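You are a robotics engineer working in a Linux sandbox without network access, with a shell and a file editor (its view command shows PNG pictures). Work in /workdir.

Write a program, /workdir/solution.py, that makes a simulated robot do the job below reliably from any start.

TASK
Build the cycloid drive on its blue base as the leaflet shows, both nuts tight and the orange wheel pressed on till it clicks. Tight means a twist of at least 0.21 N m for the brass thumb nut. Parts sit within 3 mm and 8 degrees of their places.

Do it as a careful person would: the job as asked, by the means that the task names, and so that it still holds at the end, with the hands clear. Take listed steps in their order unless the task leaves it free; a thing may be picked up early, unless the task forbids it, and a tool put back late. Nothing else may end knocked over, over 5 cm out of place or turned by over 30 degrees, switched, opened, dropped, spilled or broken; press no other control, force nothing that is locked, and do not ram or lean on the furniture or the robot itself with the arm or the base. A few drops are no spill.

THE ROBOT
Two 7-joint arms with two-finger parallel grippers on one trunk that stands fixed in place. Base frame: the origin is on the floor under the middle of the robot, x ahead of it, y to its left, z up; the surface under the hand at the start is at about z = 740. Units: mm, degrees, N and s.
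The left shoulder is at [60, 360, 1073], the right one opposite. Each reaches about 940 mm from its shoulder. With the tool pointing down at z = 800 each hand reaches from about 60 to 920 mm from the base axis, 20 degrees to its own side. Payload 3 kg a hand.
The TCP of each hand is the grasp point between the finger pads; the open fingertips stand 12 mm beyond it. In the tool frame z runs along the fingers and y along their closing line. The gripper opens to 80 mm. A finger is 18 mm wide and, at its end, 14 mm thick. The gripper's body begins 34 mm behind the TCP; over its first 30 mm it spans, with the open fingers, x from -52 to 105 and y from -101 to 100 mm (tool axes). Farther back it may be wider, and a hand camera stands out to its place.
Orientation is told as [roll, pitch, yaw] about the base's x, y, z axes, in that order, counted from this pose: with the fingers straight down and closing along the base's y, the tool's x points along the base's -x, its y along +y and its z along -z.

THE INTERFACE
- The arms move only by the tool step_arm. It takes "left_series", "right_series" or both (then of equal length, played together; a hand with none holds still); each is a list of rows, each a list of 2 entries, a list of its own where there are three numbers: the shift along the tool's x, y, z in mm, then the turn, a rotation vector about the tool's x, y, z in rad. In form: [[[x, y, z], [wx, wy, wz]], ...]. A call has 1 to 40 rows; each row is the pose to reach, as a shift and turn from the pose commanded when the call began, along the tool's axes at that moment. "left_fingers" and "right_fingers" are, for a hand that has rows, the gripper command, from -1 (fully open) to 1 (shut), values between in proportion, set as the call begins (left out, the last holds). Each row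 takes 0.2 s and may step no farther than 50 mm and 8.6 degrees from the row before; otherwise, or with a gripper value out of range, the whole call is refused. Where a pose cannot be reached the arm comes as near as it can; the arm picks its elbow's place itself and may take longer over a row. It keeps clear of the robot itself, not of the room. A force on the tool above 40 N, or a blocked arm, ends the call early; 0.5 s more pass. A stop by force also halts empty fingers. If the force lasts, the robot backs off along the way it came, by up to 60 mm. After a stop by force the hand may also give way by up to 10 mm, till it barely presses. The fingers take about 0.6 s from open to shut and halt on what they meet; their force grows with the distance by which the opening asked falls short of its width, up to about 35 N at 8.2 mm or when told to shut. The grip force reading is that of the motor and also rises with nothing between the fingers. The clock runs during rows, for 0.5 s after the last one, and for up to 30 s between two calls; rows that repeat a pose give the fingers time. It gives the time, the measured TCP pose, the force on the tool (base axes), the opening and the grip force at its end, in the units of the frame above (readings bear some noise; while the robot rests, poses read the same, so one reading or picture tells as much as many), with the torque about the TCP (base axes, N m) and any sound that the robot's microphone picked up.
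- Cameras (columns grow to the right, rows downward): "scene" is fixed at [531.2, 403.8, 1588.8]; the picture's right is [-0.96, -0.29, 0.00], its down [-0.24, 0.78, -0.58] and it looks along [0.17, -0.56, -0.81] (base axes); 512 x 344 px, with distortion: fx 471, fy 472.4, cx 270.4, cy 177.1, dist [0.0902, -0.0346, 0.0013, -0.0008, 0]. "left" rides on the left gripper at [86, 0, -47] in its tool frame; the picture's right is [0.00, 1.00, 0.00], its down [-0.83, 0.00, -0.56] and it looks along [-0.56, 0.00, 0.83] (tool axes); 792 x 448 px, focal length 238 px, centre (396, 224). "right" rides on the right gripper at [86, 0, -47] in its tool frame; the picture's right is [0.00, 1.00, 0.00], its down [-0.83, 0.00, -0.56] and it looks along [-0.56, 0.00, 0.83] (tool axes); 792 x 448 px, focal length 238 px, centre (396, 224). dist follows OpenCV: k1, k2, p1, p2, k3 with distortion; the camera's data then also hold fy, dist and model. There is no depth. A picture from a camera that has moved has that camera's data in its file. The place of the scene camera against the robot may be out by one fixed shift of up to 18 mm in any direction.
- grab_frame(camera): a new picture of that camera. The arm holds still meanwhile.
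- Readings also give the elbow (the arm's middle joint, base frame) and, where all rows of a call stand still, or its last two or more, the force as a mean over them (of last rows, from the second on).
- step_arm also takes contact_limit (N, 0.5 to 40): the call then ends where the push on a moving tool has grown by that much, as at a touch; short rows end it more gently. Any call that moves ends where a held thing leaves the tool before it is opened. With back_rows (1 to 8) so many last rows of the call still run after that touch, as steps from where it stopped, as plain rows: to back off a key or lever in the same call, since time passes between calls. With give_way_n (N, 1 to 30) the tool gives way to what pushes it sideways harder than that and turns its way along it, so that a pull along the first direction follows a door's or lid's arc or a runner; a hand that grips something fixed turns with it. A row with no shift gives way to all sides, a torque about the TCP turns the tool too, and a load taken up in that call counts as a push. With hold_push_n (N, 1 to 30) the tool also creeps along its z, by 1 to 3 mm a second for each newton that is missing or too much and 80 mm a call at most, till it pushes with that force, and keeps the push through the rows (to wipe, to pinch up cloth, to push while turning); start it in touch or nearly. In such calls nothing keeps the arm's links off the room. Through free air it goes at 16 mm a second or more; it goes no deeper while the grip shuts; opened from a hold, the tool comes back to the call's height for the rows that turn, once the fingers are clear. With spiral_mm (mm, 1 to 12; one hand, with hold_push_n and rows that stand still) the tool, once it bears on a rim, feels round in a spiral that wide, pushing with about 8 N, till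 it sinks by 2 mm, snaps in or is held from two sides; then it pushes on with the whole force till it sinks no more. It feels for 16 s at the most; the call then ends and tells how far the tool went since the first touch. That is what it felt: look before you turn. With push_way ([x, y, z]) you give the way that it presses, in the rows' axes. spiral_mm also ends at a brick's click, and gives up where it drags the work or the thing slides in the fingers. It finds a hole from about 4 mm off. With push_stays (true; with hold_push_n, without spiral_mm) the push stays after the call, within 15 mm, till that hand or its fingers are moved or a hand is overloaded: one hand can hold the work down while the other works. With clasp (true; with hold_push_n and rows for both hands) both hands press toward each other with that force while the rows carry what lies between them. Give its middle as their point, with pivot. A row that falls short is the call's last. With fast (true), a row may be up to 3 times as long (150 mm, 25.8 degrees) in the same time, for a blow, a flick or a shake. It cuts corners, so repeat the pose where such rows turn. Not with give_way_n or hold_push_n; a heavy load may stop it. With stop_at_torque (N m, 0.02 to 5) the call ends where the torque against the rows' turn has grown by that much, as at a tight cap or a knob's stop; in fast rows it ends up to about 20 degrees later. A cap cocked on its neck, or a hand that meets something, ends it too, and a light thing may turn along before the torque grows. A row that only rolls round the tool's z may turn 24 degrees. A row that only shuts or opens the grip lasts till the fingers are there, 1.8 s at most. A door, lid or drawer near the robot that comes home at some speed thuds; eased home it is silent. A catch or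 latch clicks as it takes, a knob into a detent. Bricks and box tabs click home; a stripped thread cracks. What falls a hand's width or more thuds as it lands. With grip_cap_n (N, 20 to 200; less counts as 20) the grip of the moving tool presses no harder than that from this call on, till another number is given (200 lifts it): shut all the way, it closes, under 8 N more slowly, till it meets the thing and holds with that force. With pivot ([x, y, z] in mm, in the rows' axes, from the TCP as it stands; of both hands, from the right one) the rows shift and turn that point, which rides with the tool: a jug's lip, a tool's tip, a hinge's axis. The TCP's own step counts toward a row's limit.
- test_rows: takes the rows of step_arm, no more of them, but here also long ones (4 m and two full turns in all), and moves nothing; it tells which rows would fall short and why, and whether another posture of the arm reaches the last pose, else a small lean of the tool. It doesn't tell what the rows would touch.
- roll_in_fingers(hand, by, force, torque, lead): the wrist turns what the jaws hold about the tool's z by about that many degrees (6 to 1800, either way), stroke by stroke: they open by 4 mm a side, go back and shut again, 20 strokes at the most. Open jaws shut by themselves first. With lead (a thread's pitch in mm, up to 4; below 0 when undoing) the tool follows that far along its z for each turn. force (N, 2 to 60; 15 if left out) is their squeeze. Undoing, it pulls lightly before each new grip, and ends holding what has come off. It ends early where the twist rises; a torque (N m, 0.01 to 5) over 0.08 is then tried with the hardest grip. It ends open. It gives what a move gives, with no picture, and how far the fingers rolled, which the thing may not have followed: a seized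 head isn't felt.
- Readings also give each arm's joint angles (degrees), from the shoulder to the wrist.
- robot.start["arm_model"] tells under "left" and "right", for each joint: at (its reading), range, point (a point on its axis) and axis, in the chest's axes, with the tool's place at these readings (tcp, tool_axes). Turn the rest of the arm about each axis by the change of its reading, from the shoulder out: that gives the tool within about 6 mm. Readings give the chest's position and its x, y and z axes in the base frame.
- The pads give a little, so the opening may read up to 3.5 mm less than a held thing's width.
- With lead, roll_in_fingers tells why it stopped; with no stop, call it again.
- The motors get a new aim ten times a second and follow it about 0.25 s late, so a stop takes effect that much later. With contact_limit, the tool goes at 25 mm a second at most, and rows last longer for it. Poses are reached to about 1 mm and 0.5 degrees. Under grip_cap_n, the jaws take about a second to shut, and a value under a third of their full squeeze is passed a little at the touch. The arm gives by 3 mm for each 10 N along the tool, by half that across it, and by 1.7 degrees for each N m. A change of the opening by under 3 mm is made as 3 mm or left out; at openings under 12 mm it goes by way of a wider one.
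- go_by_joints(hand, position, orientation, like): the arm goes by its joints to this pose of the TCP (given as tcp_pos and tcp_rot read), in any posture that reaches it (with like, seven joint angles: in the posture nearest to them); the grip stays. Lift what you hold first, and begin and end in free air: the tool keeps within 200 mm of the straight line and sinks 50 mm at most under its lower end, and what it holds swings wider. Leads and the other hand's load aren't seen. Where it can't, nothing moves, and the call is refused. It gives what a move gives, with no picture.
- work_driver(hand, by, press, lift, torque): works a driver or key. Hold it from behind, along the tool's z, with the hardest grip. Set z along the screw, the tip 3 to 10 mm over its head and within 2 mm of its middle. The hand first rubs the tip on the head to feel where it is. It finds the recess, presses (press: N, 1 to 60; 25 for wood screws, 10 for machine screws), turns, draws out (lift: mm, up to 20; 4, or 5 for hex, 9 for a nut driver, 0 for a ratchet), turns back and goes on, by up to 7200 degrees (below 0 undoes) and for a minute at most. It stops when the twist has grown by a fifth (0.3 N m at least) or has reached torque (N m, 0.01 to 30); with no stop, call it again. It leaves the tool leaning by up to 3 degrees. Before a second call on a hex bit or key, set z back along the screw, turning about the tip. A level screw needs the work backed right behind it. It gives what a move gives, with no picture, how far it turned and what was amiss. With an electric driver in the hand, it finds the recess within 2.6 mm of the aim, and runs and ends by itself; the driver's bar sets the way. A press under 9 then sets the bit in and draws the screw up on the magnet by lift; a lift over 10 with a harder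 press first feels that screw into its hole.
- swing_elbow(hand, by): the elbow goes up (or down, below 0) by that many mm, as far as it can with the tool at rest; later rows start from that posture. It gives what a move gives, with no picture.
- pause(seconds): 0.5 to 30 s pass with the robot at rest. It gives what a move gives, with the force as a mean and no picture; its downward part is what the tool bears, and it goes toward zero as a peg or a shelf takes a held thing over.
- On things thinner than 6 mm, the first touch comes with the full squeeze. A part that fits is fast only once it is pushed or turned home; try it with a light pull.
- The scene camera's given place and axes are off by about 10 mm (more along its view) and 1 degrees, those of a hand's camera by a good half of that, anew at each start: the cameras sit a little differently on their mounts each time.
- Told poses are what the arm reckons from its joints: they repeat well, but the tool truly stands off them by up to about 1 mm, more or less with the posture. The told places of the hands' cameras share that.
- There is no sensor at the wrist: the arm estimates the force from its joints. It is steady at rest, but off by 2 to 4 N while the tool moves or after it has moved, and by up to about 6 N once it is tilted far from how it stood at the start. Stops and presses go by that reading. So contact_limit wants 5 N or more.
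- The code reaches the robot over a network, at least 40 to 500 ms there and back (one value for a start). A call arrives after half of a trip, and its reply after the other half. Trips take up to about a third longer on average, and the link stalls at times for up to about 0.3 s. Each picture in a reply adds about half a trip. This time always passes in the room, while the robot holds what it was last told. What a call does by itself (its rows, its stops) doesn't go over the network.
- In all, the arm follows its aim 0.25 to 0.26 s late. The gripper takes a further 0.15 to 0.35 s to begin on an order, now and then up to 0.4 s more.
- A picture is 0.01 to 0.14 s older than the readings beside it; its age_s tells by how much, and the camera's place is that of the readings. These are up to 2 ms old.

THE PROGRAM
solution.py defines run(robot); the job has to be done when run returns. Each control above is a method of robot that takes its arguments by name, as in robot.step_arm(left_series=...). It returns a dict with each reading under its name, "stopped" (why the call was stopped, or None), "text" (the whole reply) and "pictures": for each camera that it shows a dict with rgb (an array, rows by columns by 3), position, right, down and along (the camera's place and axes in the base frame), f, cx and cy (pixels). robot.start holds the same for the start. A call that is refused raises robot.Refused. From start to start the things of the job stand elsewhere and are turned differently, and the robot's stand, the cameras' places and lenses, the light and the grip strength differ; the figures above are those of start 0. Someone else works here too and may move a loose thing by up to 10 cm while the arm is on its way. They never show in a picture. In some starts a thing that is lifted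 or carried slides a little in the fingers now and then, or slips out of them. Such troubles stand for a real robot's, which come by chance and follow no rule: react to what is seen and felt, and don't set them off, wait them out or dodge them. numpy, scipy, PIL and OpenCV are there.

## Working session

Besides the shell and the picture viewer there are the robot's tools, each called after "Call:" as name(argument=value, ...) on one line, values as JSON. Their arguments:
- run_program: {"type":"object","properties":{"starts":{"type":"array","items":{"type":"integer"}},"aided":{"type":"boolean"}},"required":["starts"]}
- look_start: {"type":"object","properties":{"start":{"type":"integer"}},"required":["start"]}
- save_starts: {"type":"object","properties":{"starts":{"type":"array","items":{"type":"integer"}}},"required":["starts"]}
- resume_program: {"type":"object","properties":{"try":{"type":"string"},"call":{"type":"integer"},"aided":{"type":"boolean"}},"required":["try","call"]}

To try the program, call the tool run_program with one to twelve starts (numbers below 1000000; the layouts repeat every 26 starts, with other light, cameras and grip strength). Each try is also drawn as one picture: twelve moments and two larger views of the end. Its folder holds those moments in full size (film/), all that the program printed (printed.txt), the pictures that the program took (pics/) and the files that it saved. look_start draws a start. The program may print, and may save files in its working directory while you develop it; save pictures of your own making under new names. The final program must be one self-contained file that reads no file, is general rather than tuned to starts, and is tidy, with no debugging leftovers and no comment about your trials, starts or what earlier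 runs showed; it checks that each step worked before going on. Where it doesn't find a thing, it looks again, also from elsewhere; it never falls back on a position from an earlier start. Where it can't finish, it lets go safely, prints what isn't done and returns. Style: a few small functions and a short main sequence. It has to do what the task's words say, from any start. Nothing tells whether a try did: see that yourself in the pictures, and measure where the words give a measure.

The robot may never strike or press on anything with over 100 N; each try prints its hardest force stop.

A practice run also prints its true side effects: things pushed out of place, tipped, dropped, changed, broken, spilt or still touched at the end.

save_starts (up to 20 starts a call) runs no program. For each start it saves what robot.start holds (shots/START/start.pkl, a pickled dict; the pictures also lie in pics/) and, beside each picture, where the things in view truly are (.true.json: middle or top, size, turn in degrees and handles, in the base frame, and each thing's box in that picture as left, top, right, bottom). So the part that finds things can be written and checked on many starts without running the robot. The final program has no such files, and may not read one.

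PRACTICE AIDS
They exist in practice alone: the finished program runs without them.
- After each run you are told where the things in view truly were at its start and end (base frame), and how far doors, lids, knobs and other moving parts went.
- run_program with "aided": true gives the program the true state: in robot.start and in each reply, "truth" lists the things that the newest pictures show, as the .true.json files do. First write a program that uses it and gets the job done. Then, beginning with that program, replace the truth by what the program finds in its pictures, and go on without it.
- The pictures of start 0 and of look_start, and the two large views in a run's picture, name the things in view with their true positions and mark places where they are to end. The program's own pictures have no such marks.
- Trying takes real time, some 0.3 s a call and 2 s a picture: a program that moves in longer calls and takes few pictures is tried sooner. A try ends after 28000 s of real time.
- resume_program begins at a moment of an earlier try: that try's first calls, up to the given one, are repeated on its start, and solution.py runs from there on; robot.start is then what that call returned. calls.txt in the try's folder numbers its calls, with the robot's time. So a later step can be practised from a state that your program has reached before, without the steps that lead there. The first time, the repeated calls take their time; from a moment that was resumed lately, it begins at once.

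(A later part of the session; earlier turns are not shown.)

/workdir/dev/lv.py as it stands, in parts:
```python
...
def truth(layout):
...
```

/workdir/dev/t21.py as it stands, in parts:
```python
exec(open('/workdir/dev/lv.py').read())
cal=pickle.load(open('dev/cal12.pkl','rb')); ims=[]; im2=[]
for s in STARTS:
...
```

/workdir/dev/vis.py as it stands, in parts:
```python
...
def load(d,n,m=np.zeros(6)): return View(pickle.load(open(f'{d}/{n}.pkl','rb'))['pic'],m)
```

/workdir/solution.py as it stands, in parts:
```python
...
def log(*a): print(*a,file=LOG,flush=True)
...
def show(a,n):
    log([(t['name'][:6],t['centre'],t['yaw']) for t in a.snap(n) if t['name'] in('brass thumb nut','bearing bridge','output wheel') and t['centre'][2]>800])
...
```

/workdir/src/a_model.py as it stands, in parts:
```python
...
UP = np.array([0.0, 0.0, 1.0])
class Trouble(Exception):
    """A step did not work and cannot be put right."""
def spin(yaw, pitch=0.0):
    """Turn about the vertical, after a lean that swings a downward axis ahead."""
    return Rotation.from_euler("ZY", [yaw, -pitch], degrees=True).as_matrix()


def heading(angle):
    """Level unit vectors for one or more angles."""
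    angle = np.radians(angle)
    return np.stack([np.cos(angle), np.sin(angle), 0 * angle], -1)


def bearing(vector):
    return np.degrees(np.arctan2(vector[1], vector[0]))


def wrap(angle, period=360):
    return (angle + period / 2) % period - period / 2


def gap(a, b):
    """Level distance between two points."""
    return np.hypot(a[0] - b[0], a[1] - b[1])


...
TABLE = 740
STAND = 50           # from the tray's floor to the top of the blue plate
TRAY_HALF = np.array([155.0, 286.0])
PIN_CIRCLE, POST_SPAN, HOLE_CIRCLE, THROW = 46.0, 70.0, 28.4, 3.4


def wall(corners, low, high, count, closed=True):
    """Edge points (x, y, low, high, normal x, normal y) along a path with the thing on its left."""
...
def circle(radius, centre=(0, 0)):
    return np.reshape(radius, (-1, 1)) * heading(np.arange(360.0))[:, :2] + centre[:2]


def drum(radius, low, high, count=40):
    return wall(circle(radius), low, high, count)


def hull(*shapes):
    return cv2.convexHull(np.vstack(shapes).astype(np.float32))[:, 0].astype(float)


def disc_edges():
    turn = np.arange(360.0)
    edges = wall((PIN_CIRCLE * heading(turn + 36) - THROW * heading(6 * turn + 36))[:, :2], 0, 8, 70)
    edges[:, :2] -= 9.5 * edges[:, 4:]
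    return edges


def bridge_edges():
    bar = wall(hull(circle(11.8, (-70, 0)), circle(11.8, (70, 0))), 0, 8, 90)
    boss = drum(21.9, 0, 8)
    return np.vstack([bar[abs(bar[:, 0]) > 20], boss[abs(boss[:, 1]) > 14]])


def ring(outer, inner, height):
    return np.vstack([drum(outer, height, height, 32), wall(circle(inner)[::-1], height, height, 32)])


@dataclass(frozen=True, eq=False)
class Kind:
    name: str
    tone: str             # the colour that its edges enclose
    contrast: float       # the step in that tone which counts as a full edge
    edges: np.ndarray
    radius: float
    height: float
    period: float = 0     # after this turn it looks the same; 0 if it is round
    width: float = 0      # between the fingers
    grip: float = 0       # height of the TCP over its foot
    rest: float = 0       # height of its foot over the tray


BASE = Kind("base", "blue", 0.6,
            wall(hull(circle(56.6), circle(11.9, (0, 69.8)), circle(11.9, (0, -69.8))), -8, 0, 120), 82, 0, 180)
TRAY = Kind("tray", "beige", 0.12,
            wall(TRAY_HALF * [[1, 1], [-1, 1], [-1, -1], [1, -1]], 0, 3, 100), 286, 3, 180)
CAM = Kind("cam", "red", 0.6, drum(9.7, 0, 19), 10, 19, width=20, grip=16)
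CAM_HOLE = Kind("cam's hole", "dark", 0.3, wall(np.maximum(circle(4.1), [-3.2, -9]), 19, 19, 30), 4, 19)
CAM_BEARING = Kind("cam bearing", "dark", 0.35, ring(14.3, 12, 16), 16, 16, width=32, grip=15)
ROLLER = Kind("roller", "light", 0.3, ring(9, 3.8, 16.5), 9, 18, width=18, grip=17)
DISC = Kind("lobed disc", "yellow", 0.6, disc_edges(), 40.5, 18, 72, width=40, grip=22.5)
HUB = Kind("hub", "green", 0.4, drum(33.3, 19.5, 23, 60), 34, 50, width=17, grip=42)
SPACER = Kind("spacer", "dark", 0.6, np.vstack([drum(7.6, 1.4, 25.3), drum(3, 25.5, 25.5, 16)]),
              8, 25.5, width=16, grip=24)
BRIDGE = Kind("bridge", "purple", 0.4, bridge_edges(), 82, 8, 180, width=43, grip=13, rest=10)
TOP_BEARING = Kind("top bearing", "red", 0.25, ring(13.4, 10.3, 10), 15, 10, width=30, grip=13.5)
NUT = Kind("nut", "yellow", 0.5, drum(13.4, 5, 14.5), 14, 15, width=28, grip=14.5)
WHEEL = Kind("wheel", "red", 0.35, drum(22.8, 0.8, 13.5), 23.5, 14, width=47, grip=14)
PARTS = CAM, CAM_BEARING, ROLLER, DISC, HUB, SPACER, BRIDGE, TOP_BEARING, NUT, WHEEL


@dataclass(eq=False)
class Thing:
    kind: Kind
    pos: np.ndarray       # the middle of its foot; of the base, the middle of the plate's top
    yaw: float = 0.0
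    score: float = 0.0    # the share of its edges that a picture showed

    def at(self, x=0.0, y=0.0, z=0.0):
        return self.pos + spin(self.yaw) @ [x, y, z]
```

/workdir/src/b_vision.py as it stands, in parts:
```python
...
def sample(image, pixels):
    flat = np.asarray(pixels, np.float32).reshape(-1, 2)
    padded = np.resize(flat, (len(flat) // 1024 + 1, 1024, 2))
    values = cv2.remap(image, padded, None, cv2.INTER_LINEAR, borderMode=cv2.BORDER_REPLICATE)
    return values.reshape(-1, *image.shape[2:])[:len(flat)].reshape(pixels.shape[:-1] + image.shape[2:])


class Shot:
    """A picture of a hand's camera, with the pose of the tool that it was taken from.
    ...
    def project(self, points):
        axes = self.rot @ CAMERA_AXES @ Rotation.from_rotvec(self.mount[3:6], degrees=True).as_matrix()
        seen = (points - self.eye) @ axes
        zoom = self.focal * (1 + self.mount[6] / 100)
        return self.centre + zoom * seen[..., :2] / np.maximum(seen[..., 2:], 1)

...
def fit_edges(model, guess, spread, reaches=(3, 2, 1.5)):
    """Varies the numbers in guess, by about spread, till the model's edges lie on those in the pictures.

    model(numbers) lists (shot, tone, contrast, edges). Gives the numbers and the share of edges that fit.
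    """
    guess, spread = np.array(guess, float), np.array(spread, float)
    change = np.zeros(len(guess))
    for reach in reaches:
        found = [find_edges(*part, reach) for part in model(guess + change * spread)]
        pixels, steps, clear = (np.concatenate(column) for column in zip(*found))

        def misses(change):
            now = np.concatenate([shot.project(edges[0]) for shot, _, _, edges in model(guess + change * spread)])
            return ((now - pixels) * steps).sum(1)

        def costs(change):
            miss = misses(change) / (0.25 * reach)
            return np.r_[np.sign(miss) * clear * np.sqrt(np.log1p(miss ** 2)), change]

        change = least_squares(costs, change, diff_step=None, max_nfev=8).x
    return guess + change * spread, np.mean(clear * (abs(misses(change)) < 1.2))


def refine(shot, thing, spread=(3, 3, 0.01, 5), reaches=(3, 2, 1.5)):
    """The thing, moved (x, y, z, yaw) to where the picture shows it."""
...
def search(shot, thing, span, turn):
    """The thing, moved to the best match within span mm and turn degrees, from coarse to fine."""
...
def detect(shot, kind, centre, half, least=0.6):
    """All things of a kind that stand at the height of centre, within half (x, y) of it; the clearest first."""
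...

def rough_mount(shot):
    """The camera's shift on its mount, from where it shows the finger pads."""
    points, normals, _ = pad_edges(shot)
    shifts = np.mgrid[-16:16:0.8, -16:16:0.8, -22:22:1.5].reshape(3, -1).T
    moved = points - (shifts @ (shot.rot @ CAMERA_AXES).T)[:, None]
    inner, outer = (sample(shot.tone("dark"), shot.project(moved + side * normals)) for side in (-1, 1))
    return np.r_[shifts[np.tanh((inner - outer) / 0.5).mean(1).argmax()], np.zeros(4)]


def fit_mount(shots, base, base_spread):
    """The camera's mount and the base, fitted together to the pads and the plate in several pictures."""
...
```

View /workdir/pics/a.png

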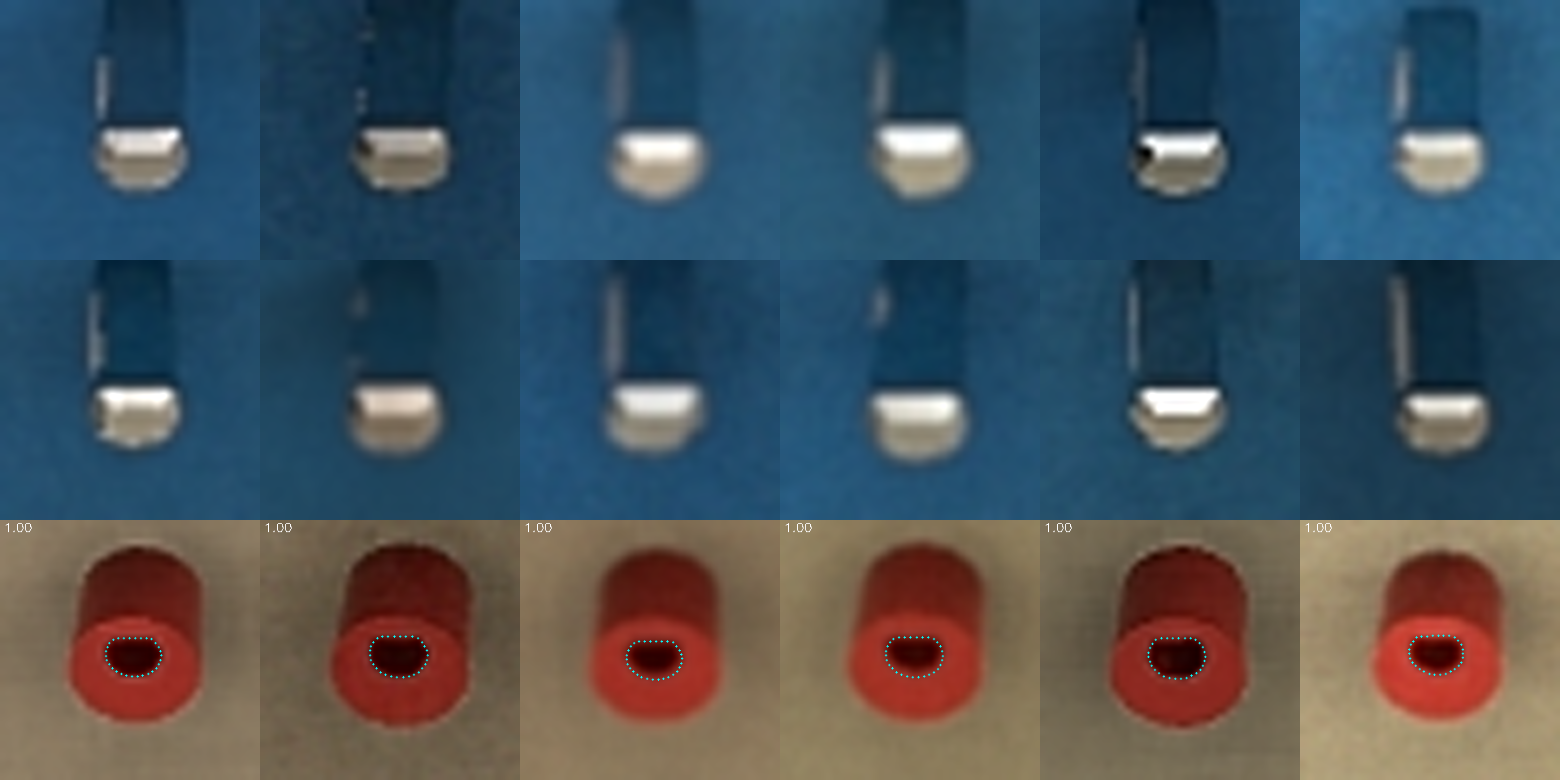

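```bash
cd /workdir; python - <<'E'
s=open('src/a_model.py').read()
s=s.replace("46.0, 70.0, 28.4, 3.4\n","46.0, 70.0, 28.4, 3.45\n")
i=s.index('@dataclass(frozen'); j=s.index('@dataclass(eq=False)')
s=s[:i]+'''@dataclass(frozen=True, eq=False)
class Kind:
    name: str
    tone: str             # the colour that its edges enclose
    contrast: float       # the step in that tone which counts as a full edge
    edges: np.ndarray
    columns: tuple        # its bulk as upright cylinders (x, radius, top); the fingers take the first
    grip: float = 0       # height of the TCP over its foot
    period: float = 0     # after this turn its edges look the same; 0 if they are round
    key: float = 0        # after this turn it fits again; 0 if it fits any way round
    count: int = 1
    rest: float = 0       # height of its foot over the tray

    @property
    def width(self):
        return 2 * self.columns[0][1]

    @property
    def radius(self):
        return max(abs(x) + radius for x, radius, _ in self.columns)


TRAY = Kind("tray", "beige", 0.12, wall(TRAY_HALF * [[1, 1], [-1, 1], [-1, -1], [1, -1]], 0, 3, 100),
            ((0, 286, 0),), period=180)
BASE = Kind("base", "blue", 0.6, wall(hull(circle(56.6), circle(11.9, (0, 69.8)), circle(11.9, (0, -69.8))), -8, 0, 120),
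            ((0, 82, 0),), period=180)
CAM = Kind("cam", "red", 0.6, drum(9.7, 0, 19), ((0, 10, 19),), 16, key=360)
CAM_HOLE = Kind("cam's hole", "dark", 0.3, wall(np.maximum(circle(3.9), [-2.6, -9]) - [THROW, 0], 19, 19, 30),
                ((0, 4, 19),), period=360)
CAM_BEARING = Kind("cam bearing", "dark", 0.35, ring(14.3, 12, 16), ((0, 16, 16),), 15)
ROLLER = Kind("roller", "light", 0.3, ring(9, 3.8, 16.5), ((0, 9, 18),), 17, count=6)
DISC = Kind("lobed disc", "yellow", 0.6, disc_edges(), ((0, 20, 18), (0, 40.5, 8)), 22, 72, 72)
HUB = Kind("hub", "green", 0.4, drum(33.3, 19.5, 23, 60), ((0, 8.5, 50), (0, 34, 23)), 41, key=72)
SPACER = Kind("spacer", "dark", 0.6, np.vstack([drum(7.6, 1.4, 25.3), drum(3, 25.5, 25.5, 16)]),
              ((0, 8, 25.5),), 25, count=2)
BRIDGE = Kind("bridge", "purple", 0.4, bridge_edges(),
              ((0, 21.5, 8), *((x, 12.5, 8) for x in (-70, -56, -42, -28, 28, 42, 56, 70))), 13, 180, 180, rest=10)
TOP_BEARING = Kind("top bearing", "red", 0.25, ring(13.4, 10.3, 10), ((0, 15, 10),), 13.5)
NUT = Kind("nut", "yellow", 0.5, drum(13.4, 5, 14.5), ((0, 14, 15),), 14.5, count=2)
WHEEL = Kind("wheel", "red", 0.35, drum(22.8, 0.8, 13.5), ((0, 23.5, 14),), 14)
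PARTS = BRIDGE, DISC, HUB, WHEEL, TOP_BEARING, CAM, NUT, CAM_BEARING, ROLLER, SPACER


'''+s[j:]
s=s.rstrip()+'''

    def columns(self):
        """Rows of (x, y, top, radius)."""
        return [[*self.at(x, 0, top), radius] for x, radius, top in self.kind.columns]


'''
open('src/a_model.py','w').write(s)
s=open('src/b_vision.py').read()
s=s.replace(", diff_step=None,",",")
s=s.replace('''def rough_mount(''','''def cam_yaw(shot, cam):
    """The way from the cam's hole to its middle, or None if the hole doesn't show."""
    hole = search(shot, Thing(CAM_HOLE, cam.pos), 1.6, 180)
    hole = refine(shot, hole, (0.5, 0.5, 0.01, 20), (2, 1.5))
    way = cam.pos - hole.at(-THROW)
    return bearing(way) if hole.score > 0.7 and abs(np.linalg.norm(way) - THROW) < 1.2 else None


def pin_scores(shot, hub, yaws):
    """For each yaw of the hub, how plainly the sides of its bright pins show under the flange."""
    axes = hub.pos + HOLE_CIRCLE * heading(yaws[:, None] + 72.0 * np.arange(5))
    points = axes[:, :, None] + np.arange(2.0, 17)[:, None] * UP
    sight = shot.eye - points
    under = points + sight * ((hub.pos[2] + 19 - points[..., 2:]) / sight[..., 2:]) - hub.pos
    open_view = np.linalg.norm(under[..., :2], axis=-1, keepdims=True) > 35
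    side = np.cross(UP, sight)
    side /= np.linalg.norm(side, axis=-1, keepdims=True)
    steps = []
    for way in (-side, side):
        inner, outer = (np.log(sample(shot.rgb, shot.project(points + r * way)) + 10) for r in (2.4, 3.6))
        steps.append(np.linalg.norm(((inner - outer) * open_view).sum(2), axis=-1))
    scores = np.sqrt(steps[0] * steps[1]).sum(1) / (open_view.sum((1, 2, 3)) + 4)
    return scores / scores.mean()


def rough_mount(''')
open('src/b_vision.py','w').write(s)
E
cat > src/c_arm.py <<'E'
# ---------------------------------------------------------------- the arms

DOWN = np.diag([-1.0, 1.0, -1.0])
TRAVEL = TABLE + 162     # at this height a held part clears all that stands on the tray
REACH = 714              # from the shoulder to the wrist
YAW_STEP = 6


class Slipped(Exception):
    """The part is not in the fingers, or not as it should be."""


class Arm:
    """One arm. Its tool's attitude is a yaw and a pitch about the closing line (see spin)."""

    def __init__(self, robot, side):
        self.robot, self.side, self.sign = robot, side, 1 if side == "left" else -1
        self.shoulder = np.array([60.0, 360 * self.sign, 1073])
        self.reply, self.mount, self.held, self.heard = robot.start, np.zeros(7), None, ""
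        self.calibrated = self.parked = False
        self.aim, self.aim_rot, self.yaw, self.pitch = self.pos, self.rot, self.read_yaw(), -self.read("tcp_rot")[1]

    def read(self, name):
        return self.reply[f"{self.side}_{name}"]

    @property
    def pos(self):
        return np.array(self.read("tcp_pos"), float)

    @property
    def rot(self):
        return Rotation.from_euler("xyz", self.read("tcp_rot"), degrees=True).as_matrix() @ DOWN

    def read_yaw(self):
        middle = np.mean(self.yaw_range(self.pos))
        return middle + wrap(self.read("tcp_rot")[2] - middle)

    def yaw_range(self, pos):
        return bearing(pos - self.shoulder) - 50 * self.sign + np.array([-153, 153])

    def stretch(self, pos, yaw=0.0, pitch=0.0):
        """How far the wrist is from the shoulder with the tool at this pose."""
        axis = spin(yaw, pitch) @ -UP
        wrist = pos - 207 * axis - self.shoulder
        return np.hypot(wrist @ axis, np.linalg.norm(np.cross(wrist, axis)) - 88)

    def send(self, rows, opening=None, **limits):
        if opening is not None:
            limits[f"{self.side}_fingers"] = float(np.clip(1 - opening / 40, -1, 1))
        self.reply = self.robot.step_arm(**{f"{self.side}_series": rows}, **limits)
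        self.heard += "".join(line for line in self.reply["text"].splitlines() if line.startswith("heard"))
        self.parked = False
        note_call(self, len(rows), limits)  #DBG

    def move(self, pos=None, yaw=None, pitch=None, step=45, turn=20, rest=0, opening=None, **limits):
        """Goes straight to a pose, drawn in where that is out of reach. Tells whether it got there unstopped."""
        start = np.r_[self.aim, self.yaw, self.pitch]
        goal = np.r_[self.aim if pos is None else pos, self.yaw if yaw is None else yaw,
                     self.pitch if pitch is None else pitch]
        angle = np.hypot(*(goal - start)[3:])
        count = int(min(np.ceil(max(np.linalg.norm((goal - start)[:3]) / step, angle / turn, 1)), 40 - rest))
        rows, rotvec = [], np.zeros(3)
        for pose in np.linspace(start, goal, count + 1)[1:]:
            pos, rot = pose[:3], spin(*pose[3:]) @ DOWN
            pos = pos - max(self.stretch(pos, *pose[3:]) - REACH - 2, 0) * heading(bearing(pos - self.shoulder))
            before, rotvec = rotvec, Rotation.from_matrix(self.aim_rot.T @ rot).as_rotvec()
            if before @ rotvec < -0.2:
                rotvec = rotvec * (1 - 2 * np.pi / np.linalg.norm(rotvec))
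            rows.append([((pos - self.aim) @ self.aim_rot).tolist(), rotvec.tolist()])
        if angle / count > 7 or step > 45:
            limits["fast"] = True
        self.send(rows + rows[-1:] * rest, opening, **limits)
        arrived = not self.reply["stopped"] and "out of reach" not in self.reply["text"]
        self.aim, self.aim_rot, self.yaw, self.pitch = pos, rot, goal[3], goal[4]
        if not arrived or "hold_push_n" in limits:
            self.aim = self.pos
        if not arrived and angle > 0:
            self.aim_rot, self.yaw, self.pitch = self.rot, self.read_yaw(), -self.read("tcp_rot")[1]
        if arrived and rest and not limits.keys() - {"fast", f"{self.side}_fingers"}:
            self.learn_aim()
        if self.held and self.read("opening") < self.held.kind.width - 5:
            raise Slipped(f"the {self.held.kind.name} left the fingers")
        return arrived

    def learn_aim(self):
        """At rest in free air the readings tell where the arm's own aim lies, save for some sticking."""
        miss = self.pos - self.aim
        self.aim = self.aim + miss * (0.8 if np.linalg.norm(miss) > 1.2 else 0.4)
        self.aim_rot = Rotation.from_matrix([self.aim_rot, self.rot]).mean([0.6, 0.4]).as_matrix()

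    def rise(self, height=TRAVEL, step=40, rest=0):
        if self.aim[2] < height - 3:
            self.move(np.r_[self.aim[:2], height], step=step, rest=rest)

    def travel(self, pos, yaw, pitch=0.0, height=TRAVEL, rest=0, opening=None):
        """Goes up, then across to above pos."""
        self.rise()
        goal = np.r_[pos[:2], height]
        for _ in range(2):
            if self.move(goal, yaw, pitch, 35 if self.held else 60, rest=rest, opening=opening):
                return
        raise Trouble(f"the {self.side} arm is held up on its way")

    def park(self):
        if not self.parked:
            self.travel(self.shoulder + [440, 70 * self.sign, 0], 0, height=TRAVEL + 90)
            self.parked = True

    def fingers(self, opening):
        self.send([[[0, 0, 0], [0, 0, 0]]], opening)

    def press(self, force, rows=3, **limits):
        """Bears straight down with this force, and gives the height that the tool came to."""
        way = (-UP @ self.aim_rot).tolist()
        self.send([[[0, 0, 0], [0, 0, 0]]] * rows, hold_push_n=force, push_way=way, **limits)
        self.aim = self.pos
        return self.pos[2]

    def look(self):
        picture = self.robot.grab_frame(camera=self.side)["pictures"][self.side]
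        note_shot(self)  #DBG
        return Shot(picture, self.pos, self.rot, self.read("opening"), self.mount)

    def take(self, thing):
        """Shuts the fingers on a thing and keeps its place in them, in axes that turn with the tool's yaw."""
        self.fingers(0)
        if abs(self.read("opening") + 1 - thing.kind.width) > 2.5:
            raise Slipped(f"the fingers did not shut on the {thing.kind.name}")
        yaw = self.read_yaw()
        self.held = Thing(thing.kind, (thing.pos - self.pos) @ spin(yaw) * [1, 0, 1], thing.yaw - yaw)

    def carried(self):
        """The held thing, where the arm reckons it to be."""
        yaw = self.read_yaw()
        return Thing(self.held.kind, self.pos + spin(yaw) @ self.held.pos, self.held.yaw + yaw)

    def release(self, width):
        self.held = None
        self.fingers(width + 8)


# ---------------------------------------------------------------- choosing a grasp

def hand_points(opening):
    """Points on the outside of the hand (tool axes), each with the extra nearness that it is allowed from above."""

    def slab(xs, ys, z, allowed=0):
        return [(x, y, z, allowed) for x in xs for y in ys]

    points = []
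    for z, outside in ((12, 14.5), (-5, 14.5), (-15, 21), (-25, 27)):
        ys = opening / 2 + np.linspace(0, outside, 4)
        points += slab((-9, 0, 9), np.r_[ys, -ys], z, 4)
    along = np.linspace(-102, 102, 27)
    points += slab((-17, -6, 6, 17), along, -34) + slab((-28, 28), along, -52) + slab((-32, 32), along, -100)
    points += slab((-53, -41, -29), along[11:16], -41) + slab((-53,), along[11:16], -85)
    points += slab((40, 50, 60), (-8, 0, 8), -60) + slab((72, 82, 92, 102), along[10:17], -46)
    return np.array(points + slab((112,), along[10:17], -60))


def clearance(points, columns, tray):
    """The least room between hand points (x, y, z, allowed) and the columns, the tray's rim and what is around it."""
    height = points[:, 2] + points[:, 3]
    beside = np.linalg.norm(points[:, None, :2] - columns[:, :2], axis=2) - columns[:, 3] - 1.5
    x, y, z = ((points[:, :3] - tray.pos) @ spin(tray.yaw)).T
    inside = np.minimum(TRAY_HALF[0] - abs(x), TRAY_HALF[1] - abs(y))
    rim = np.maximum(inside - 6, z - 4)
    bins = np.maximum(TRAY_HALF[1] + 10 - abs(y), z - 55)
    leaflet = TRAY_HALF[0] + 22 + 0.45 * z - x
    return min(np.maximum(beside, height[:, None] - columns[:, 2]).min(), rim.min(), bins.min(), leaflet.min())


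def grip_height(kind, pitch):
    return kind.grip + 9 * abs(np.sin(np.radians(pitch))) - 12 * (1 - np.cos(np.radians(pitch)))


def pose_costs(arm, thing, yaws, pitch, columns, tray):
    """For each yaw, what speaks against holding the thing where it is; infinite where that can't be done."""
    pos = thing.pos + grip_height(thing.kind, pitch) * UP
    columns = np.array([c for c in columns + thing.columns()[1:] if gap(c, pos) < 150 + c[3]] + [[0, 0, 0, 0]])
    hand = hand_points(thing.kind.width + 10)
    low, high = arm.yaw_range(pos)
    costs = np.full(len(yaws), np.inf)
    for i, yaw in enumerate(yaws):
        stretch = arm.stretch(pos, yaw, pitch)
        if low <= yaw <= high and stretch <= REACH:
            room = clearance(np.c_[pos + hand[:, :3] @ (spin(yaw, pitch) @ DOWN).T, hand[:, 3]], columns, tray)
            if room > 2:
                costs[i] = 1.5 * max(6 - room, 0) ** 2 + 0.5 * max(stretch - 700, 0)
    return costs


@dataclass
class Move:
    cost: float
    arm: Arm
    thing: Thing
    goal: Thing
    pitch: float
    pick_yaw: float
    place_yaw: float


def plan_move(arm, thing, goal, pitches, columns, tray, key=0, liked_yaw=0):
    """The best way for an arm to carry a thing to its goal, or None."""
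    picks = np.arange(-300.0, 300, YAW_STEP)
    places = picks + (wrap(goal.yaw - thing.yaw, YAW_STEP) if key else 0)
    turns = places - picks[:, None]
    misfit = abs(wrap(thing.yaw + turns - goal.yaw, key)) > 1 if key else np.zeros(turns.shape, bool)
    best = None
    for pitch in pitches:
        if best and best.cost < abs(pitch):
            break
        costs = pose_costs(arm, thing, picks, pitch, columns, tray)[:, None]
        if np.isfinite(costs.min()):
            costs = costs + pose_costs(arm, goal, places, pitch, columns, tray) + abs(pitch)
            costs += 0.02 * (abs(turns) + abs(picks - arm.yaw)[:, None]) + 0.04 * abs(places - liked_yaw)
            costs[misfit] = np.inf
            i, j = np.unravel_index(costs.argmin(), costs.shape)
            if costs[i, j] < (best.cost if best else np.inf):
                best = Move(costs[i, j], arm, thing, goal, pitch, picks[i], places[j])
    return best


E
cat > src/d_job.py <<'E'
# ---------------------------------------------------------------- the bench

SURVEY = [(-55, -160, 0), (-55, 160, 0), (-110, 0, 0), (60, -150, 70), (30, 150, -60), (60, -150, 170), (30, 150, 170)]


class Bench:
    """The two arms, and what they know of the tray and of the things on it."""

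    def __init__(self, robot):
        self.left, self.right = Arm(robot, "left"), Arm(robot, "right")
        self.base = self.tray = self.rests = None
        self.loose = []       # things on the tray
        self.built = []       # things on the base, in the base's own axes

    def arm(self, arm):
        """Makes way for this arm."""
        (self.left if arm is self.right else self.right).park()
        return arm

    def find_kit(self):
        """Finds the base and its tray from high up."""
        arm = self.arm(self.right)
        for y in (-180, 20, -380):
            arm.travel(np.array([640.0, y]), 0, height=TRAVEL + 100, rest=2, opening=80)
            shot = arm.look()
            shot.mount = arm.mount = rough_mount(shot)
            for base in detect(shot, BASE, np.array([760, y, TABLE + 6 + STAND]), (200, 260), 0.45)[:1]:
                for tray in detect(shot, TRAY, base.pos - STAND * UP, (330, 450), 0.3)[:1]:
                    self.base, self.tray = (replace(t, yaw=wrap(t.yaw, 180)) for t in (base, tray))
                    return note('kit', self.base, self.tray)  #DBG
                    return
        raise Trouble("the base and its tray are not to be seen")

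    def calibrate(self, arm, views):
        """Finds how the arm's camera sits on the hand, from pictures of the base."""
        shots = []
        for pos, yaw in views:
            arm.travel(pos, yaw, rest=3, opening=80)
            shots.append(arm.look())
        first = not self.right.calibrated
        shots[0].mount = rough_mount(shots[0])
        if first:
            self.base = refine(shots[0], search(shots[0], self.base, 12, 3))
        arm.mount, base = fit_mount(shots, self.base, (4, 4, 4, 2) if first else (0.3, 0.3, 0.2, 0.1))
        note('mount', arm.side, arm.mount, base)  #DBG
        if base.score < 0.4:
            raise Trouble(f"the {arm.side} camera does not show the fingers and the base plainly")
        if first:
            self.base, self.tray.pos[2] = base, base.pos[2] - STAND
        arm.calibrated = True

    def prepare(self):
        self.find_kit()
        self.calibrate(self.right, [(self.base.pos - 15 * heading(yaw), yaw) for yaw in (0, -70, 70, 160)])
        self.survey(PARTS)
        self.rests = next((replace(t, pos=t.pos - 8 * UP) for t in self.loose if t.kind is BRIDGE), None)

    def in_place(self, thing):
        """A thing given in the base's axes, in those of the robot."""
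        return Thing(thing.kind, self.base.at(*thing.pos), self.base.yaw + thing.yaw)

    def columns(self, but=None):
        """All that a hand must keep clear of, as rows of (x, y, top, radius)."""
        plate = [(0, side * y, 0, radius) for side in (-1, 1) for y, radius in ((0, 57), (28, 40), (50, 25), (70, 12))]
        pins = [(*PIN_CIRCLE * heading(60.0 * k)[:2], 16, 4) for k in range(6)]
        posts = [(0, -POST_SPAN, 43, 3), (0, POST_SPAN, 43, 3), (0, 0, 23, 4)]
        things = [t for t in self.loose if t is not but] + [self.in_place(t) for t in self.built]
        things += [self.rests] if self.rests else []
        return [[*self.base.at(*c[:3]), c[3]] for c in plate + pins + posts] + [c for t in things for c in t.columns()]

    def missing(self, kind):
        return kind.count - sum(t.kind is kind for t in self.built)

    def spot(self, shot):
        """Adds the things that a picture shows on the tray to those known. Tells whether any of them was new."""
        around = [self.base.at(x, y, z) for x, y in BASE.edges[::4, :2] for z in (-STAND, 0, 30 * bool(self.built))]
        screen = cv2.convexHull(shot.project(np.array(around)).astype(np.float32))
        seen, new = [], False
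        for kind in filter(self.missing, PARTS):
            for thing in detect(shot, kind, self.tray.pos + kind.rest * UP, TRAY_HALF, 0.7):
                pixel = shot.project(thing.at(z=kind.columns[0][2] / 2))
                hidden = cv2.pointPolygonTest(screen, tuple(pixel.tolist()), False) > 0
                known = [t for t in self.loose if t.kind is kind and gap(t.pos, thing.pos) < 8]
                if hidden or any(gap(c, thing.pos) < c[3] + 5 for t in seen for c in t.columns()):
                    continue
                seen.append(thing)
                if not known:
                    note('new', thing)  #DBG
                    self.loose.append(thing)
                    new = True
        return new

    def survey(self, kinds):
        """Looks the tray over anew, from as many sides as it takes to find all things of these kinds."""
        arm = self.arm(self.right)
        self.loose = []
        for k, (x, y, yaw) in enumerate(SURVEY):
            arm.travel(self.tray.at(x, y), yaw, rest=2, opening=80)
            self.spot(arm.look())
            if k and all(sum(t.kind is kind for t in self.loose) >= self.missing(kind) for kind in kinds):
                return

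    def see_base(self, shot):
        """Follows the base, which stands loose on the tray. Tells whether the picture showed it."""
        base = refine(shot, self.base, (3, 3, 0.15, 2), (5, 3, 2, 1.5))
        if base.score < 0.4:
            moved = detect(shot, BASE, self.base.pos, (170, 170), 0.4)
            base = max([base] + moved, key=lambda t: t.score)
        note('base', base, base.pos - self.base.pos)  #DBG
        if base.score > 0.25:
            self.base = replace(base, pos=np.r_[base.pos[:2], 0.7 * self.base.pos[2] + 0.3 * base.pos[2]],
                                yaw=self.base.yaw + wrap(base.yaw - self.base.yaw, 180))
        return base.score > 0.25

    def free_spots(self, thing):
        """Clear places on the tray within the right arm's easy reach, the nearest to the thing first."""
        columns, room = np.array(self.columns(thing)), thing.kind.radius + 22
        spots = [self.tray.at(x, y) for x in np.arange(room - TRAY_HALF[0], TRAY_HALF[0] - room, 16)
                 for y in np.arange(room - TRAY_HALF[1], TRAY_HALF[1] - room, 16)]
        spots = [p for p in spots if self.right.stretch(p) < REACH - 20 and gap(p, self.base.pos) > 85 + room
                 and (np.linalg.norm(columns[:, :2] - p[:2], axis=1) - columns[:, 3]).min() > room]
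        return [Thing(thing.kind, p, thing.yaw) for p in sorted(spots, key=lambda p: gap(p, thing.pos))]

    def plan_seating(self, thing, seat, columns):
        liked_yaw = 100 if thing.kind is NUT else 0
        pitches = (0, 8, -8, 16, -16) if thing.kind in (ROLLER, SPACER) else (0, 8, -8)
        return plan_move(self.right, thing, seat, pitches, columns, self.tray, thing.kind.key, liked_yaw)

    def plan_relay(self, thing, seat, columns):
        """A move that sets a thing down again, where the right hand can take it to its seat."""
        pitches = [0] + [side * pitch for pitch in range(8, 33, 4) for side in (1, -1)]
        for spot in self.free_spots(thing)[:60:3]:
            spot.yaw = seat.yaw
            if self.plan_seating(spot, seat, columns):
                moves = [plan_move(arm, thing, spot, pitches, columns, self.tray, 360 * (thing.kind is CAM))
                         for arm in (self.right, self.left)]
                if any(moves):
                    return min(filter(None, moves), key=lambda m: m.cost + 6 * (m.arm is self.left))
        return None

    def plan(self, kind, seat):
        """The next move that brings a thing of this kind to the seat, or nearer to it."""
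        things = sorted((t for t in self.loose if t.kind is kind), key=lambda t: self.right.stretch(t.pos))
        for planner in (self.plan_seating, self.plan_relay):
            for thing in things:
                move = planner(thing, seat, self.columns(thing))
                if move:
                    return move
        return None


# ---------------------------------------------------------------- handling

def look_closely(bench, move):
    """Hovers over the thing and finds it anew. Tells whether the move is still good."""
    arm, thing, kind = bench.arm(move.arm), move.thing, move.thing.kind
    if not arm.calibrated:
        bench.calibrate(arm, [(bench.base.at(-90, 170), -30), (bench.base.at(-60, 150), -70)])
    arm.travel(thing.pos, move.pick_yaw, move.pitch, opening=kind.width + 10)
    arm.move(thing.at(z=kind.grip + 62), rest=2)
    shot = arm.look()
    seen = refine(shot, search(shot, thing, 6, 4))
    if kind is CAM and seen.score > 0.55:
        seen.yaw = cam_yaw(shot, seen)
    note('close', seen, seen.pos - thing.pos)  #DBG
    if seen.score < 0.55 or seen.yaw is None:
        bench.loose.remove(thing)
        bench.spot(shot)
        return False
    turned = kind is CAM and abs(wrap(seen.yaw - thing.yaw)) > 6
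    thing.pos, thing.yaw = seen.pos, seen.yaw
    return not bench.spot(shot) and not turned


def pick(bench, move):
    """Takes the thing that the hand hovers over, and lifts it."""
    arm, thing = move.arm, move.thing
    grasp = thing.at(z=grip_height(thing.kind, move.pitch))
    arm.move(grasp + (thing.kind.columns[0][2] - thing.kind.grip + 18) * UP, step=25, rest=2)
    bench.loose.remove(thing)
    if not arm.move(grasp, step=5, rest=1, contact_limit=9) and arm.pos[2] > grasp[2] + 4:
        raise Slipped(f"something is in the way at the {thing.kind.name}")
    arm.take(thing)
    if thing.kind is HUB:
        arm.rise(arm.aim[2] + 40, 20, rest=1)
        find_hub_pins(arm, arm.look())
    arm.rise(step=30)


def find_hub_pins(arm, shot):
    yaws = np.arange(0, 72, 0.5)
    hub = arm.carried()
    scores = pin_scores(shot, hub, yaws)
    arm.held.yaw += yaws[scores.argmax()] - hub.yaw
    note('pins', yaws[scores.argmax()], scores.max())  #DBG


def check_hold(arm, shot):
    """Corrects the held thing's place in the fingers, should it have slid."""
    thing = arm.carried()
    seen = max((refine(shot, replace(thing, pos=thing.pos + slide * UP), (0.2, 0.2, 3, 3))
                for slide in (0, -3, -6, -9, 3)), key=lambda t: t.score)
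    note('hold', seen, (seen.pos - thing.pos) @ spin(arm.yaw), seen.yaw - thing.yaw)  #DBG
    if seen.score > 0.4 and abs(seen.pos[2] - thing.pos[2]) > 1.5:
        arm.held.pos[2] += seen.pos[2] - thing.pos[2]
    if seen.score > 0.4 and thing.kind.period:
        arm.held.yaw += seen.yaw - thing.yaw


def tool_pose(arm, goal, near_yaw):
    """The TCP's place and the yaw that put the held thing at its goal."""
    key = goal.kind.key
    yaw = near_yaw + (wrap(goal.yaw - arm.held.yaw - near_yaw, key) if key else 0)
    return goal.pos - spin(yaw) @ arm.held.pos, yaw


def set_down(bench, arm, spot, yaw):
    """Stands the held thing on the tray."""
    pos = spot.pos - spin(yaw) @ arm.held.pos
    arm.travel(pos, yaw, arm.pitch)
    arm.move(pos + 14 * UP, step=35)
    arm.move(pos - 1.5 * UP, step=4, contact_limit=6)
    bench.loose.append(replace(arm.carried(), pos=spot.pos))
    arm.release(spot.kind.width)
    arm.rise()


def fetch(bench, seat):
    """Brings a thing for the seat into the right hand, by way of a nearer place if need be. Gives that last move."""
    surveys = 0
    for _ in range(10):
        goal = bench.in_place(seat)
        move = bench.plan(seat.kind, goal)
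        note('plan', move and (move.arm.side, move.thing, move.goal.pos, move.pitch, move.pick_yaw, move.place_yaw, move.cost))  #DBG
        if not move and surveys == 2:
            break
        if not move:
            bench.survey([seat.kind])
            surveys += 1
        elif look_closely(bench, move):
            pick(bench, move)
            if move.goal is goal:
                return move
            set_down(bench, move.arm, move.goal, move.place_yaw)
    raise Trouble(f"no {seat.kind.name} is to be found where a hand can take it")


def insert(bench, move, seat, entry):
    """Lowers the held thing onto its seat, feeling for the way in if it stands on a rim. Tells whether it got there.

    entry is the height over the plate at which its foot may first touch.
    """
    arm, kind = move.arm, seat.kind
    arm.travel(bench.in_place(seat).pos, move.place_yaw, move.pitch, rest=2)
    shot = arm.look()
    check_hold(arm, shot)
    if not bench.see_base(shot):
        return False
    nudge = {CAM: 12, DISC: 3, HUB: 2.5, BRIDGE: 0.8}.get(kind, 0)
    for k in (0, 1, -1, 2, -2, 3, -3) if nudge else (0, 0):
        goal = replace(seat, yaw=seat.yaw + k * nudge)
        if kind is CAM:
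            goal.pos = THROW * heading(goal.yaw)
        pos, yaw = tool_pose(arm, bench.in_place(goal), move.place_yaw)
        arm.move(pos + (entry + 6 - seat.pos[2]) * UP, yaw, step=25, turn=6, rest=2)
        arm.move(pos - UP, step=4, contact_limit=8)
        left = arm.pos[2] - pos[2]
        if left > 1.5:
            left = arm.press(7) - pos[2]
        if left > 2 and k == 0:
            left = arm.press(9, spiral_mm=3) - pos[2]
        note('insert', k, left, arm.pos - pos)  #DBG
        if left <= 2:
            return True
        arm.rise(pos[2] + entry + 6 - seat.pos[2], 10)
    return False


def seated(bench, seat):
    """The thing on its seat, in the base's axes, if it shows there from above or else from another side."""
    arm = bench.right
    arm.rise(rest=2)
    for yaw in (None, 0, 70, -70):
        if yaw is not None:
            arm.travel(bench.in_place(seat).pos - 25 * heading(yaw), yaw, rest=2)
        shot = arm.look()
        bench.see_base(shot)
        goal = bench.in_place(seat)
        seen = refine(shot, goal, (1.5, 1.5, 0.2, 4) if seat.kind in (CAM, CAM_BEARING, DISC) else (0.3, 0.3, 2, 2))
        note('seated', seen, seen.pos - goal.pos, seen.yaw - goal.yaw)  #DBG
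        if seen.score > 0.45 and np.linalg.norm(seen.pos - goal.pos) < 2:
            return Thing(seat.kind, (seen.pos - bench.base.pos) @ spin(bench.base.yaw), seen.yaw - bench.base.yaw)
    return None


def put_back(bench, move):
    """Frees the hand of a thing that would not go in."""
    arm = move.arm
    arm.rise(step=15)
    set_down(bench, arm, move.thing, move.pick_yaw)


def mount(bench, kind, place, entry, yaw=0.0, stop=None, fasten=None):
    """Puts one part on its place on the base, and sees that it sits there.

    stop is the height to which the fingers bring it, if that isn't its last; fasten then does the rest.
    """
    seat = Thing(kind, np.array(place, float), yaw)
    brought = seat if stop is None else replace(seat, pos=np.r_[seat.pos[:2], stop])
    for _ in range(5):
        note('MOUNT', kind.name, seat.pos)  #DBG
        try:
            move = fetch(bench, brought)
            if not insert(bench, move, brought, entry):
                put_back(bench, move)
                continue
            if fasten:
                fasten(bench, seat)
            bench.right.release(kind.width)
        except Slipped as why:
            print(f"Trying again: {why}.")
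            for arm in (bench.left, bench.right):
                if not arm.parked:
                    arm.release(kind.width)
                    arm.rise()
            bench.survey([kind])
            continue
        thing = seated(bench, seat)
        if thing:
            bench.built.append(thing)
            return thing
        bench.survey([kind])
    raise Trouble(f"the {kind.name} does not go onto its place")


def turning_range(bench, arm):
    """The yaws between which the hand can turn where it is."""
    low, high = arm.yaw_range(arm.aim)
    ends = []
    for way in (-2, 2):
        yaw = arm.yaw
        while low < yaw + way < high and arm.stretch(arm.aim, yaw + way, arm.pitch) < REACH:
            yaw += way
        ends.append(yaw)
    return ends


def wring(arm, centre):
    """Twists the gripped nut on in small steps, lets go, and gives the twist that it bore."""
    twists = []
    for _ in range(7):
        arm.move(centre, arm.yaw - 4)
        twists.append(arm.read("wrist_torque")[2])
        if len(twists) == 3 and max(twists) < 0.15:
            break
    arm.release(NUT.width)
    note('wring', twists, arm.read("wrist_torque")[2])  #DBG
    return np.mean(sorted(twists)[-2:]) - np.clip(arm.read("wrist_torque")[2], -0.05, 0.1)


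def screw_down(bench, seat):
    """Runs the nut down its post stroke by stroke, till it bears well over the twist that counts as tight."""
    arm = bench.right
    low, high = turning_range(bench, arm)
    lowest = bench.in_place(seat).pos[2] + grip_height(NUT, arm.pitch) + 0.3
    centre, turned, check = arm.aim - UP, 0.0, False
    arm.held = None
    while turned < 4000:
        if check:
            twist = wring(arm, centre)
            turned += 100
            if twist > 0.32:
                return print(f"The nut bears a twist of {twist:.2f} N m.")
            check = False
        else:
            start = arm.yaw
            stopped = not arm.move(centre - (start - low) / 360 * UP, low, turn=24, stop_at_torque=0.3)
            turned += max(start - arm.yaw, 30)
            centre[2] = max(centre[2] - (start - arm.yaw) / 360, lowest)
            check = stopped or arm.read("wrist_torque")[2] > 0.2 or turned > 2500
            arm.release(NUT.width)
        arm.move(centre, high, turn=24)
        arm.fingers(0)
        if arm.read("opening") < NUT.width - 5:
            raise Slipped("the nut is not on its post")
    arm.release(NUT.width)
    raise Trouble("a nut does not come tight")


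def press_home(bench, seat):
    """Pushes the wheel on till it clicks, at need with the shut fingers on its top."""
    arm = bench.right
    arm.heard = ""
    arm.press(26, rows=6)
    if not arm.heard:
        arm.release(WHEEL.width)
        top = bench.in_place(seat).at(z=14 + 12)
        arm.rise(top[2] + 8)
        arm.fingers(0)
        arm.move(top, step=3, contact_limit=8)
        arm.press(30, rows=8)
        arm.rise(top[2] + 8)
    if not arm.heard:
        raise Trouble("the wheel does not click")


# ---------------------------------------------------------------- the job

def build(bench):
    bench.prepare()
    cam = mount(bench, CAM, (THROW, 0, 0), entry=23)
    crank = bearing(mount(bench, CAM_BEARING, THROW * heading(bearing(cam.pos)), entry=23).pos)
    for angle in (0, 60, -60, 120, -120, 180):
        mount(bench, ROLLER, PIN_CIRCLE * heading(angle), entry=16)
    disc = mount(bench, DISC, THROW * heading(crank), entry=23, yaw=36 - crank / 5)
    mount(bench, HUB, (0, 0, 2), entry=19, yaw=disc.yaw)
    for y in (POST_SPAN, -POST_SPAN):
        mount(bench, SPACER, (0, y, 0), entry=43)
    mount(bench, BRIDGE, (0, 0, 25.5), entry=52, yaw=90)
    mount(bench, TOP_BEARING, (0, 0, 28.5), entry=52, stop=32.5)
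    for y in (-POST_SPAN, POST_SPAN):
        mount(bench, NUT, (0, y, 33.5), entry=43, stop=39.5, fasten=screw_down)
    mount(bench, WHEEL, (0, 0, 41), entry=52, stop=42, fasten=press_home)


def run(robot):
    bench = Bench(robot)
    try:
        build(bench)
        print("The drive is built.")
    except (Trouble, Slipped, robot.Refused) as why:
        undone = ", ".join(kind.name for kind in PARTS if bench.missing(kind))
        print(f"Stopped: {why}. Not done: {undone}.")
    for arm in (bench.left, bench.right):
        arm.park()
E
cat > dev/dbg.py <<'E'


# ---- debugging
import pickle as _pk, sys as _sys
np.set_printoptions(precision=2, suppress=True, linewidth=250)
_LOG = open('log.txt', 'w'); _SHOTS = []; _N = [0, None]
def _f(a):
    if isinstance(a, Thing): return f'<{a.kind.name} {np.round(a.pos,2)} {a.yaw if a.yaw is None else round(float(a.yaw),1)} s{a.score:.2f}>'
    if isinstance(a, tuple): return ' '.join(map(_f, a))
    if isinstance(a, (float, np.floating)): return f'{a:.2f}'
    return str(a)
def note(*a): print('#', *map(_f, a), file=_LOG, flush=True)
def note_call(arm, n, limits):
    o = arm.reply; _N[0] += 1
    extra = [l[:150] for l in o['text'].split('\n') if not l.startswith(('left_', 'right_', 'chest', 'time_s', 'left joints', 'right joints'))]
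    lim = {k.replace('right_', '').replace('left_', '')[:7]: round(v, 2) for k, v in limits.items() if k != 'push_way'}
    print(_N[0], o['time_s'], arm.side[0], _sys._getframe(3).f_code.co_name, n, lim or '', arm.read('tcp_pos'), arm.read('tcp_rot'), 'F', arm.read('ft_force'), 'Tz', arm.read('wrist_torque')[2], 'o', arm.read('opening'), arm.read('finger_force'), extra or '', file=_LOG, flush=True)
def note_shot(arm):
    _N[0] += 1
    h = arm.held and arm.carried()
    _SHOTS.append(dict(call=_N[0], side=arm.side, pos=arm.pos, rot=arm.rot, opening=arm.read('opening'), mount=arm.mount, tag=_sys._getframe(2).f_code.co_name, held=h and (h.kind.name, h.pos, h.yaw), truth=_N[1]))
    _pk.dump(_SHOTS, open('shots.pkl', 'wb'))
    print(_N[0], 'shot', len(_SHOTS) - 1, _SHOTS[-1]['tag'], file=_LOG, flush=True)
_run = run
def run(robot):
    class Spy:
        def __getattr__(self, k): return getattr(robot, k)
        def grab_frame(self, **kw):
            o = robot.grab_frame(**kw); _N[1] = o.get('truth'); return o
    _run(Spy())
E
cat > build.sh <<'E'
#!/bin/bash
# build.sh [final]
cd /workdir
if [ "$1" = final ]; then cat src/*.py | grep -v '#DBG' > solution.py; else cat src/*.py dev/dbg.py $1 > solution.py; fi
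python -c "import ast;ast.parse(open('solution.py').read())"; wc -l solution.py
E
chmod +x build.sh
cat > dev/t22.py <<'E'
exec(open('/workdir/dev/lv.py').read()); exec(open('/workdir/src/d_job.py').read())
import sys
note=lambda *a:None
cal=pickle.load(open('dev/cal12.pkl','rb'))
class Rb: pass
for L in map(int,sys.argv[1:]):
    r=Rb(); r.start=pickle.load(open(f'shots/{L}/start.pkl','rb')); b=Bench(r); T=truth(L)
    y0=[t for t in T if t.kind is BRIDGE][0].pos[1]
    T=[t for t in T if t.kind in (DISC,HUB,TOP_BEARING,WHEEL)]
    for k,ps in ((ROLLER,[(x,y) for x in (793,845) for y in (136,188,240)]),(CAM,[(735,136)]),(SPACER,[(735,188),(735,240)]),(CAM_BEARING,[(635,235)]),(NUT,[(630,175),(670,125)]),(BRIDGE,[(640,0)])):
        T+=[Thing(k,np.array([x,y0+y,746.+k.rest]),90.*(k is BRIDGE)) for x,y in ps]
    b.loose=T; b.base=Thing(BASE,np.array([789.2,y0-1,796.])); b.tray=Thing(TRAY,np.array([734.2,y0-1,746.])); b.rests=replace(T[-1],pos=T[-1].pos-8*UP)
    out=[]; t0=time.time()
    def mount(bench,kind,place,entry,yaw=0.,stop=None,fasten=None):
        seat=Thing(kind,np.array(place,float),yaw); br=seat if stop is None else replace(seat,pos=np.r_[seat.pos[:2],stop])
        if not any(t.kind is kind for t in b.loose): out.append(f'{kind.name[:3]}:?'); b.built.append(seat); return seat
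        for _ in range(3):
            goal=b.in_place(br); m=b.plan(kind,goal)
            if not m: out.append(f'{kind.name}:NONE'); break
            out.append(f"{kind.name[:3] if m.goal is goal else '>'+m.arm.side[0]}({m.pitch},{m.pick_yaw:.0f},{m.place_yaw:.0f}|{m.cost:.0f})"); b.loose.remove(m.thing); m.arm.yaw=m.place_yaw
            if m.goal is goal: break
            b.loose.append(m.goal)
        b.built.append(seat); return seat
    b.prepare=lambda:None; build(b); print(L,y0,round(time.time()-t0),' '.join(out))
E
python dev/t22.py 0 1 3 8
```

```text
0 -125.0 7 cam(0,-12,-12|1) cam(0,84,0|4) rol(16,48,0|19) >l(0,-24,-18|7) rol(8,-12,72|13) >l(32,-42,0|52) rol(0,72,78|3) >l(0,-72,-48|4) rol(0,48,-6|2) >l(16,-30,-6|23) rol(0,-18,6|1) roller:NONE >r(0,6,30|3) lob(-8,-60,-60|20) hub(0,18,-2|2) spa(8,12,78|13) spa(16,60,90|21) bri(0,60,60|5) top(0,0,0|5) nut(0,0,96|2) nut(0,96,96|1) whe:?
1 -75.0 4 cam(8,-12,-12|9) cam(0,84,0|4) >l(0,-42,-12|7) rol(8,-6,6|15) >l(0,-24,-12|1) rol(8,-6,66|22) >l(20,-54,0|27) rol(0,-72,-72|8) >l(0,-72,-12|3) rol(0,-72,-6|2) >l(12,-30,-6|16) rol(0,-12,6|1) >l(32,60,-12|41) rol(0,-12,0|1) lob(8,-36,120|27) hub(0,0,0|2) spa(16,6,72|21) >l(0,-72,-72|4) spa(0,72,84|4) bri(0,60,60|5) top(0,0,0|5) nut(0,0,96|2) nut(8,60,60|10) whe:?
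3 -175.0 7 cam(0,-12,-12|1) cam(0,84,0|4) rol(8,42,0|10) rol(16,24,96|22) >l(0,-78,-78|10) rol(8,84,78|11) >r(20,18,-12|27) rol(0,-24,-6|1) >r(28,24,-36|38) rol(0,-36,6|1) roller:NONE >r(0,42,48|3) lob(-8,60,60|19) hub(0,0,0|1) spa(0,24,84|5) spa(8,84,84|11) bri(0,60,60|5) top(0,102,0|10) nut(0,0,96|2) nut(0,96,96|0) whe:?
8 -275.0 1 cam(0,-12,-12|1) cam(0,-72,0|3) rol(0,36,0|1) rol(0,36,72|5) rol(8,72,78|13) rol(8,18,78|18) rol(16,18,-78|23) >r(32,60,60|39) rol(0,48,0|1) lob(-8,138,62|34) hub(0,0,0|1) spa(0,-78,-84|5) spa(0,-72,-84|4) bri(0,-60,-60|5) top(0,6,0|5) nut(0,0,96|2) nut(0,96,96|0) whe:?
```

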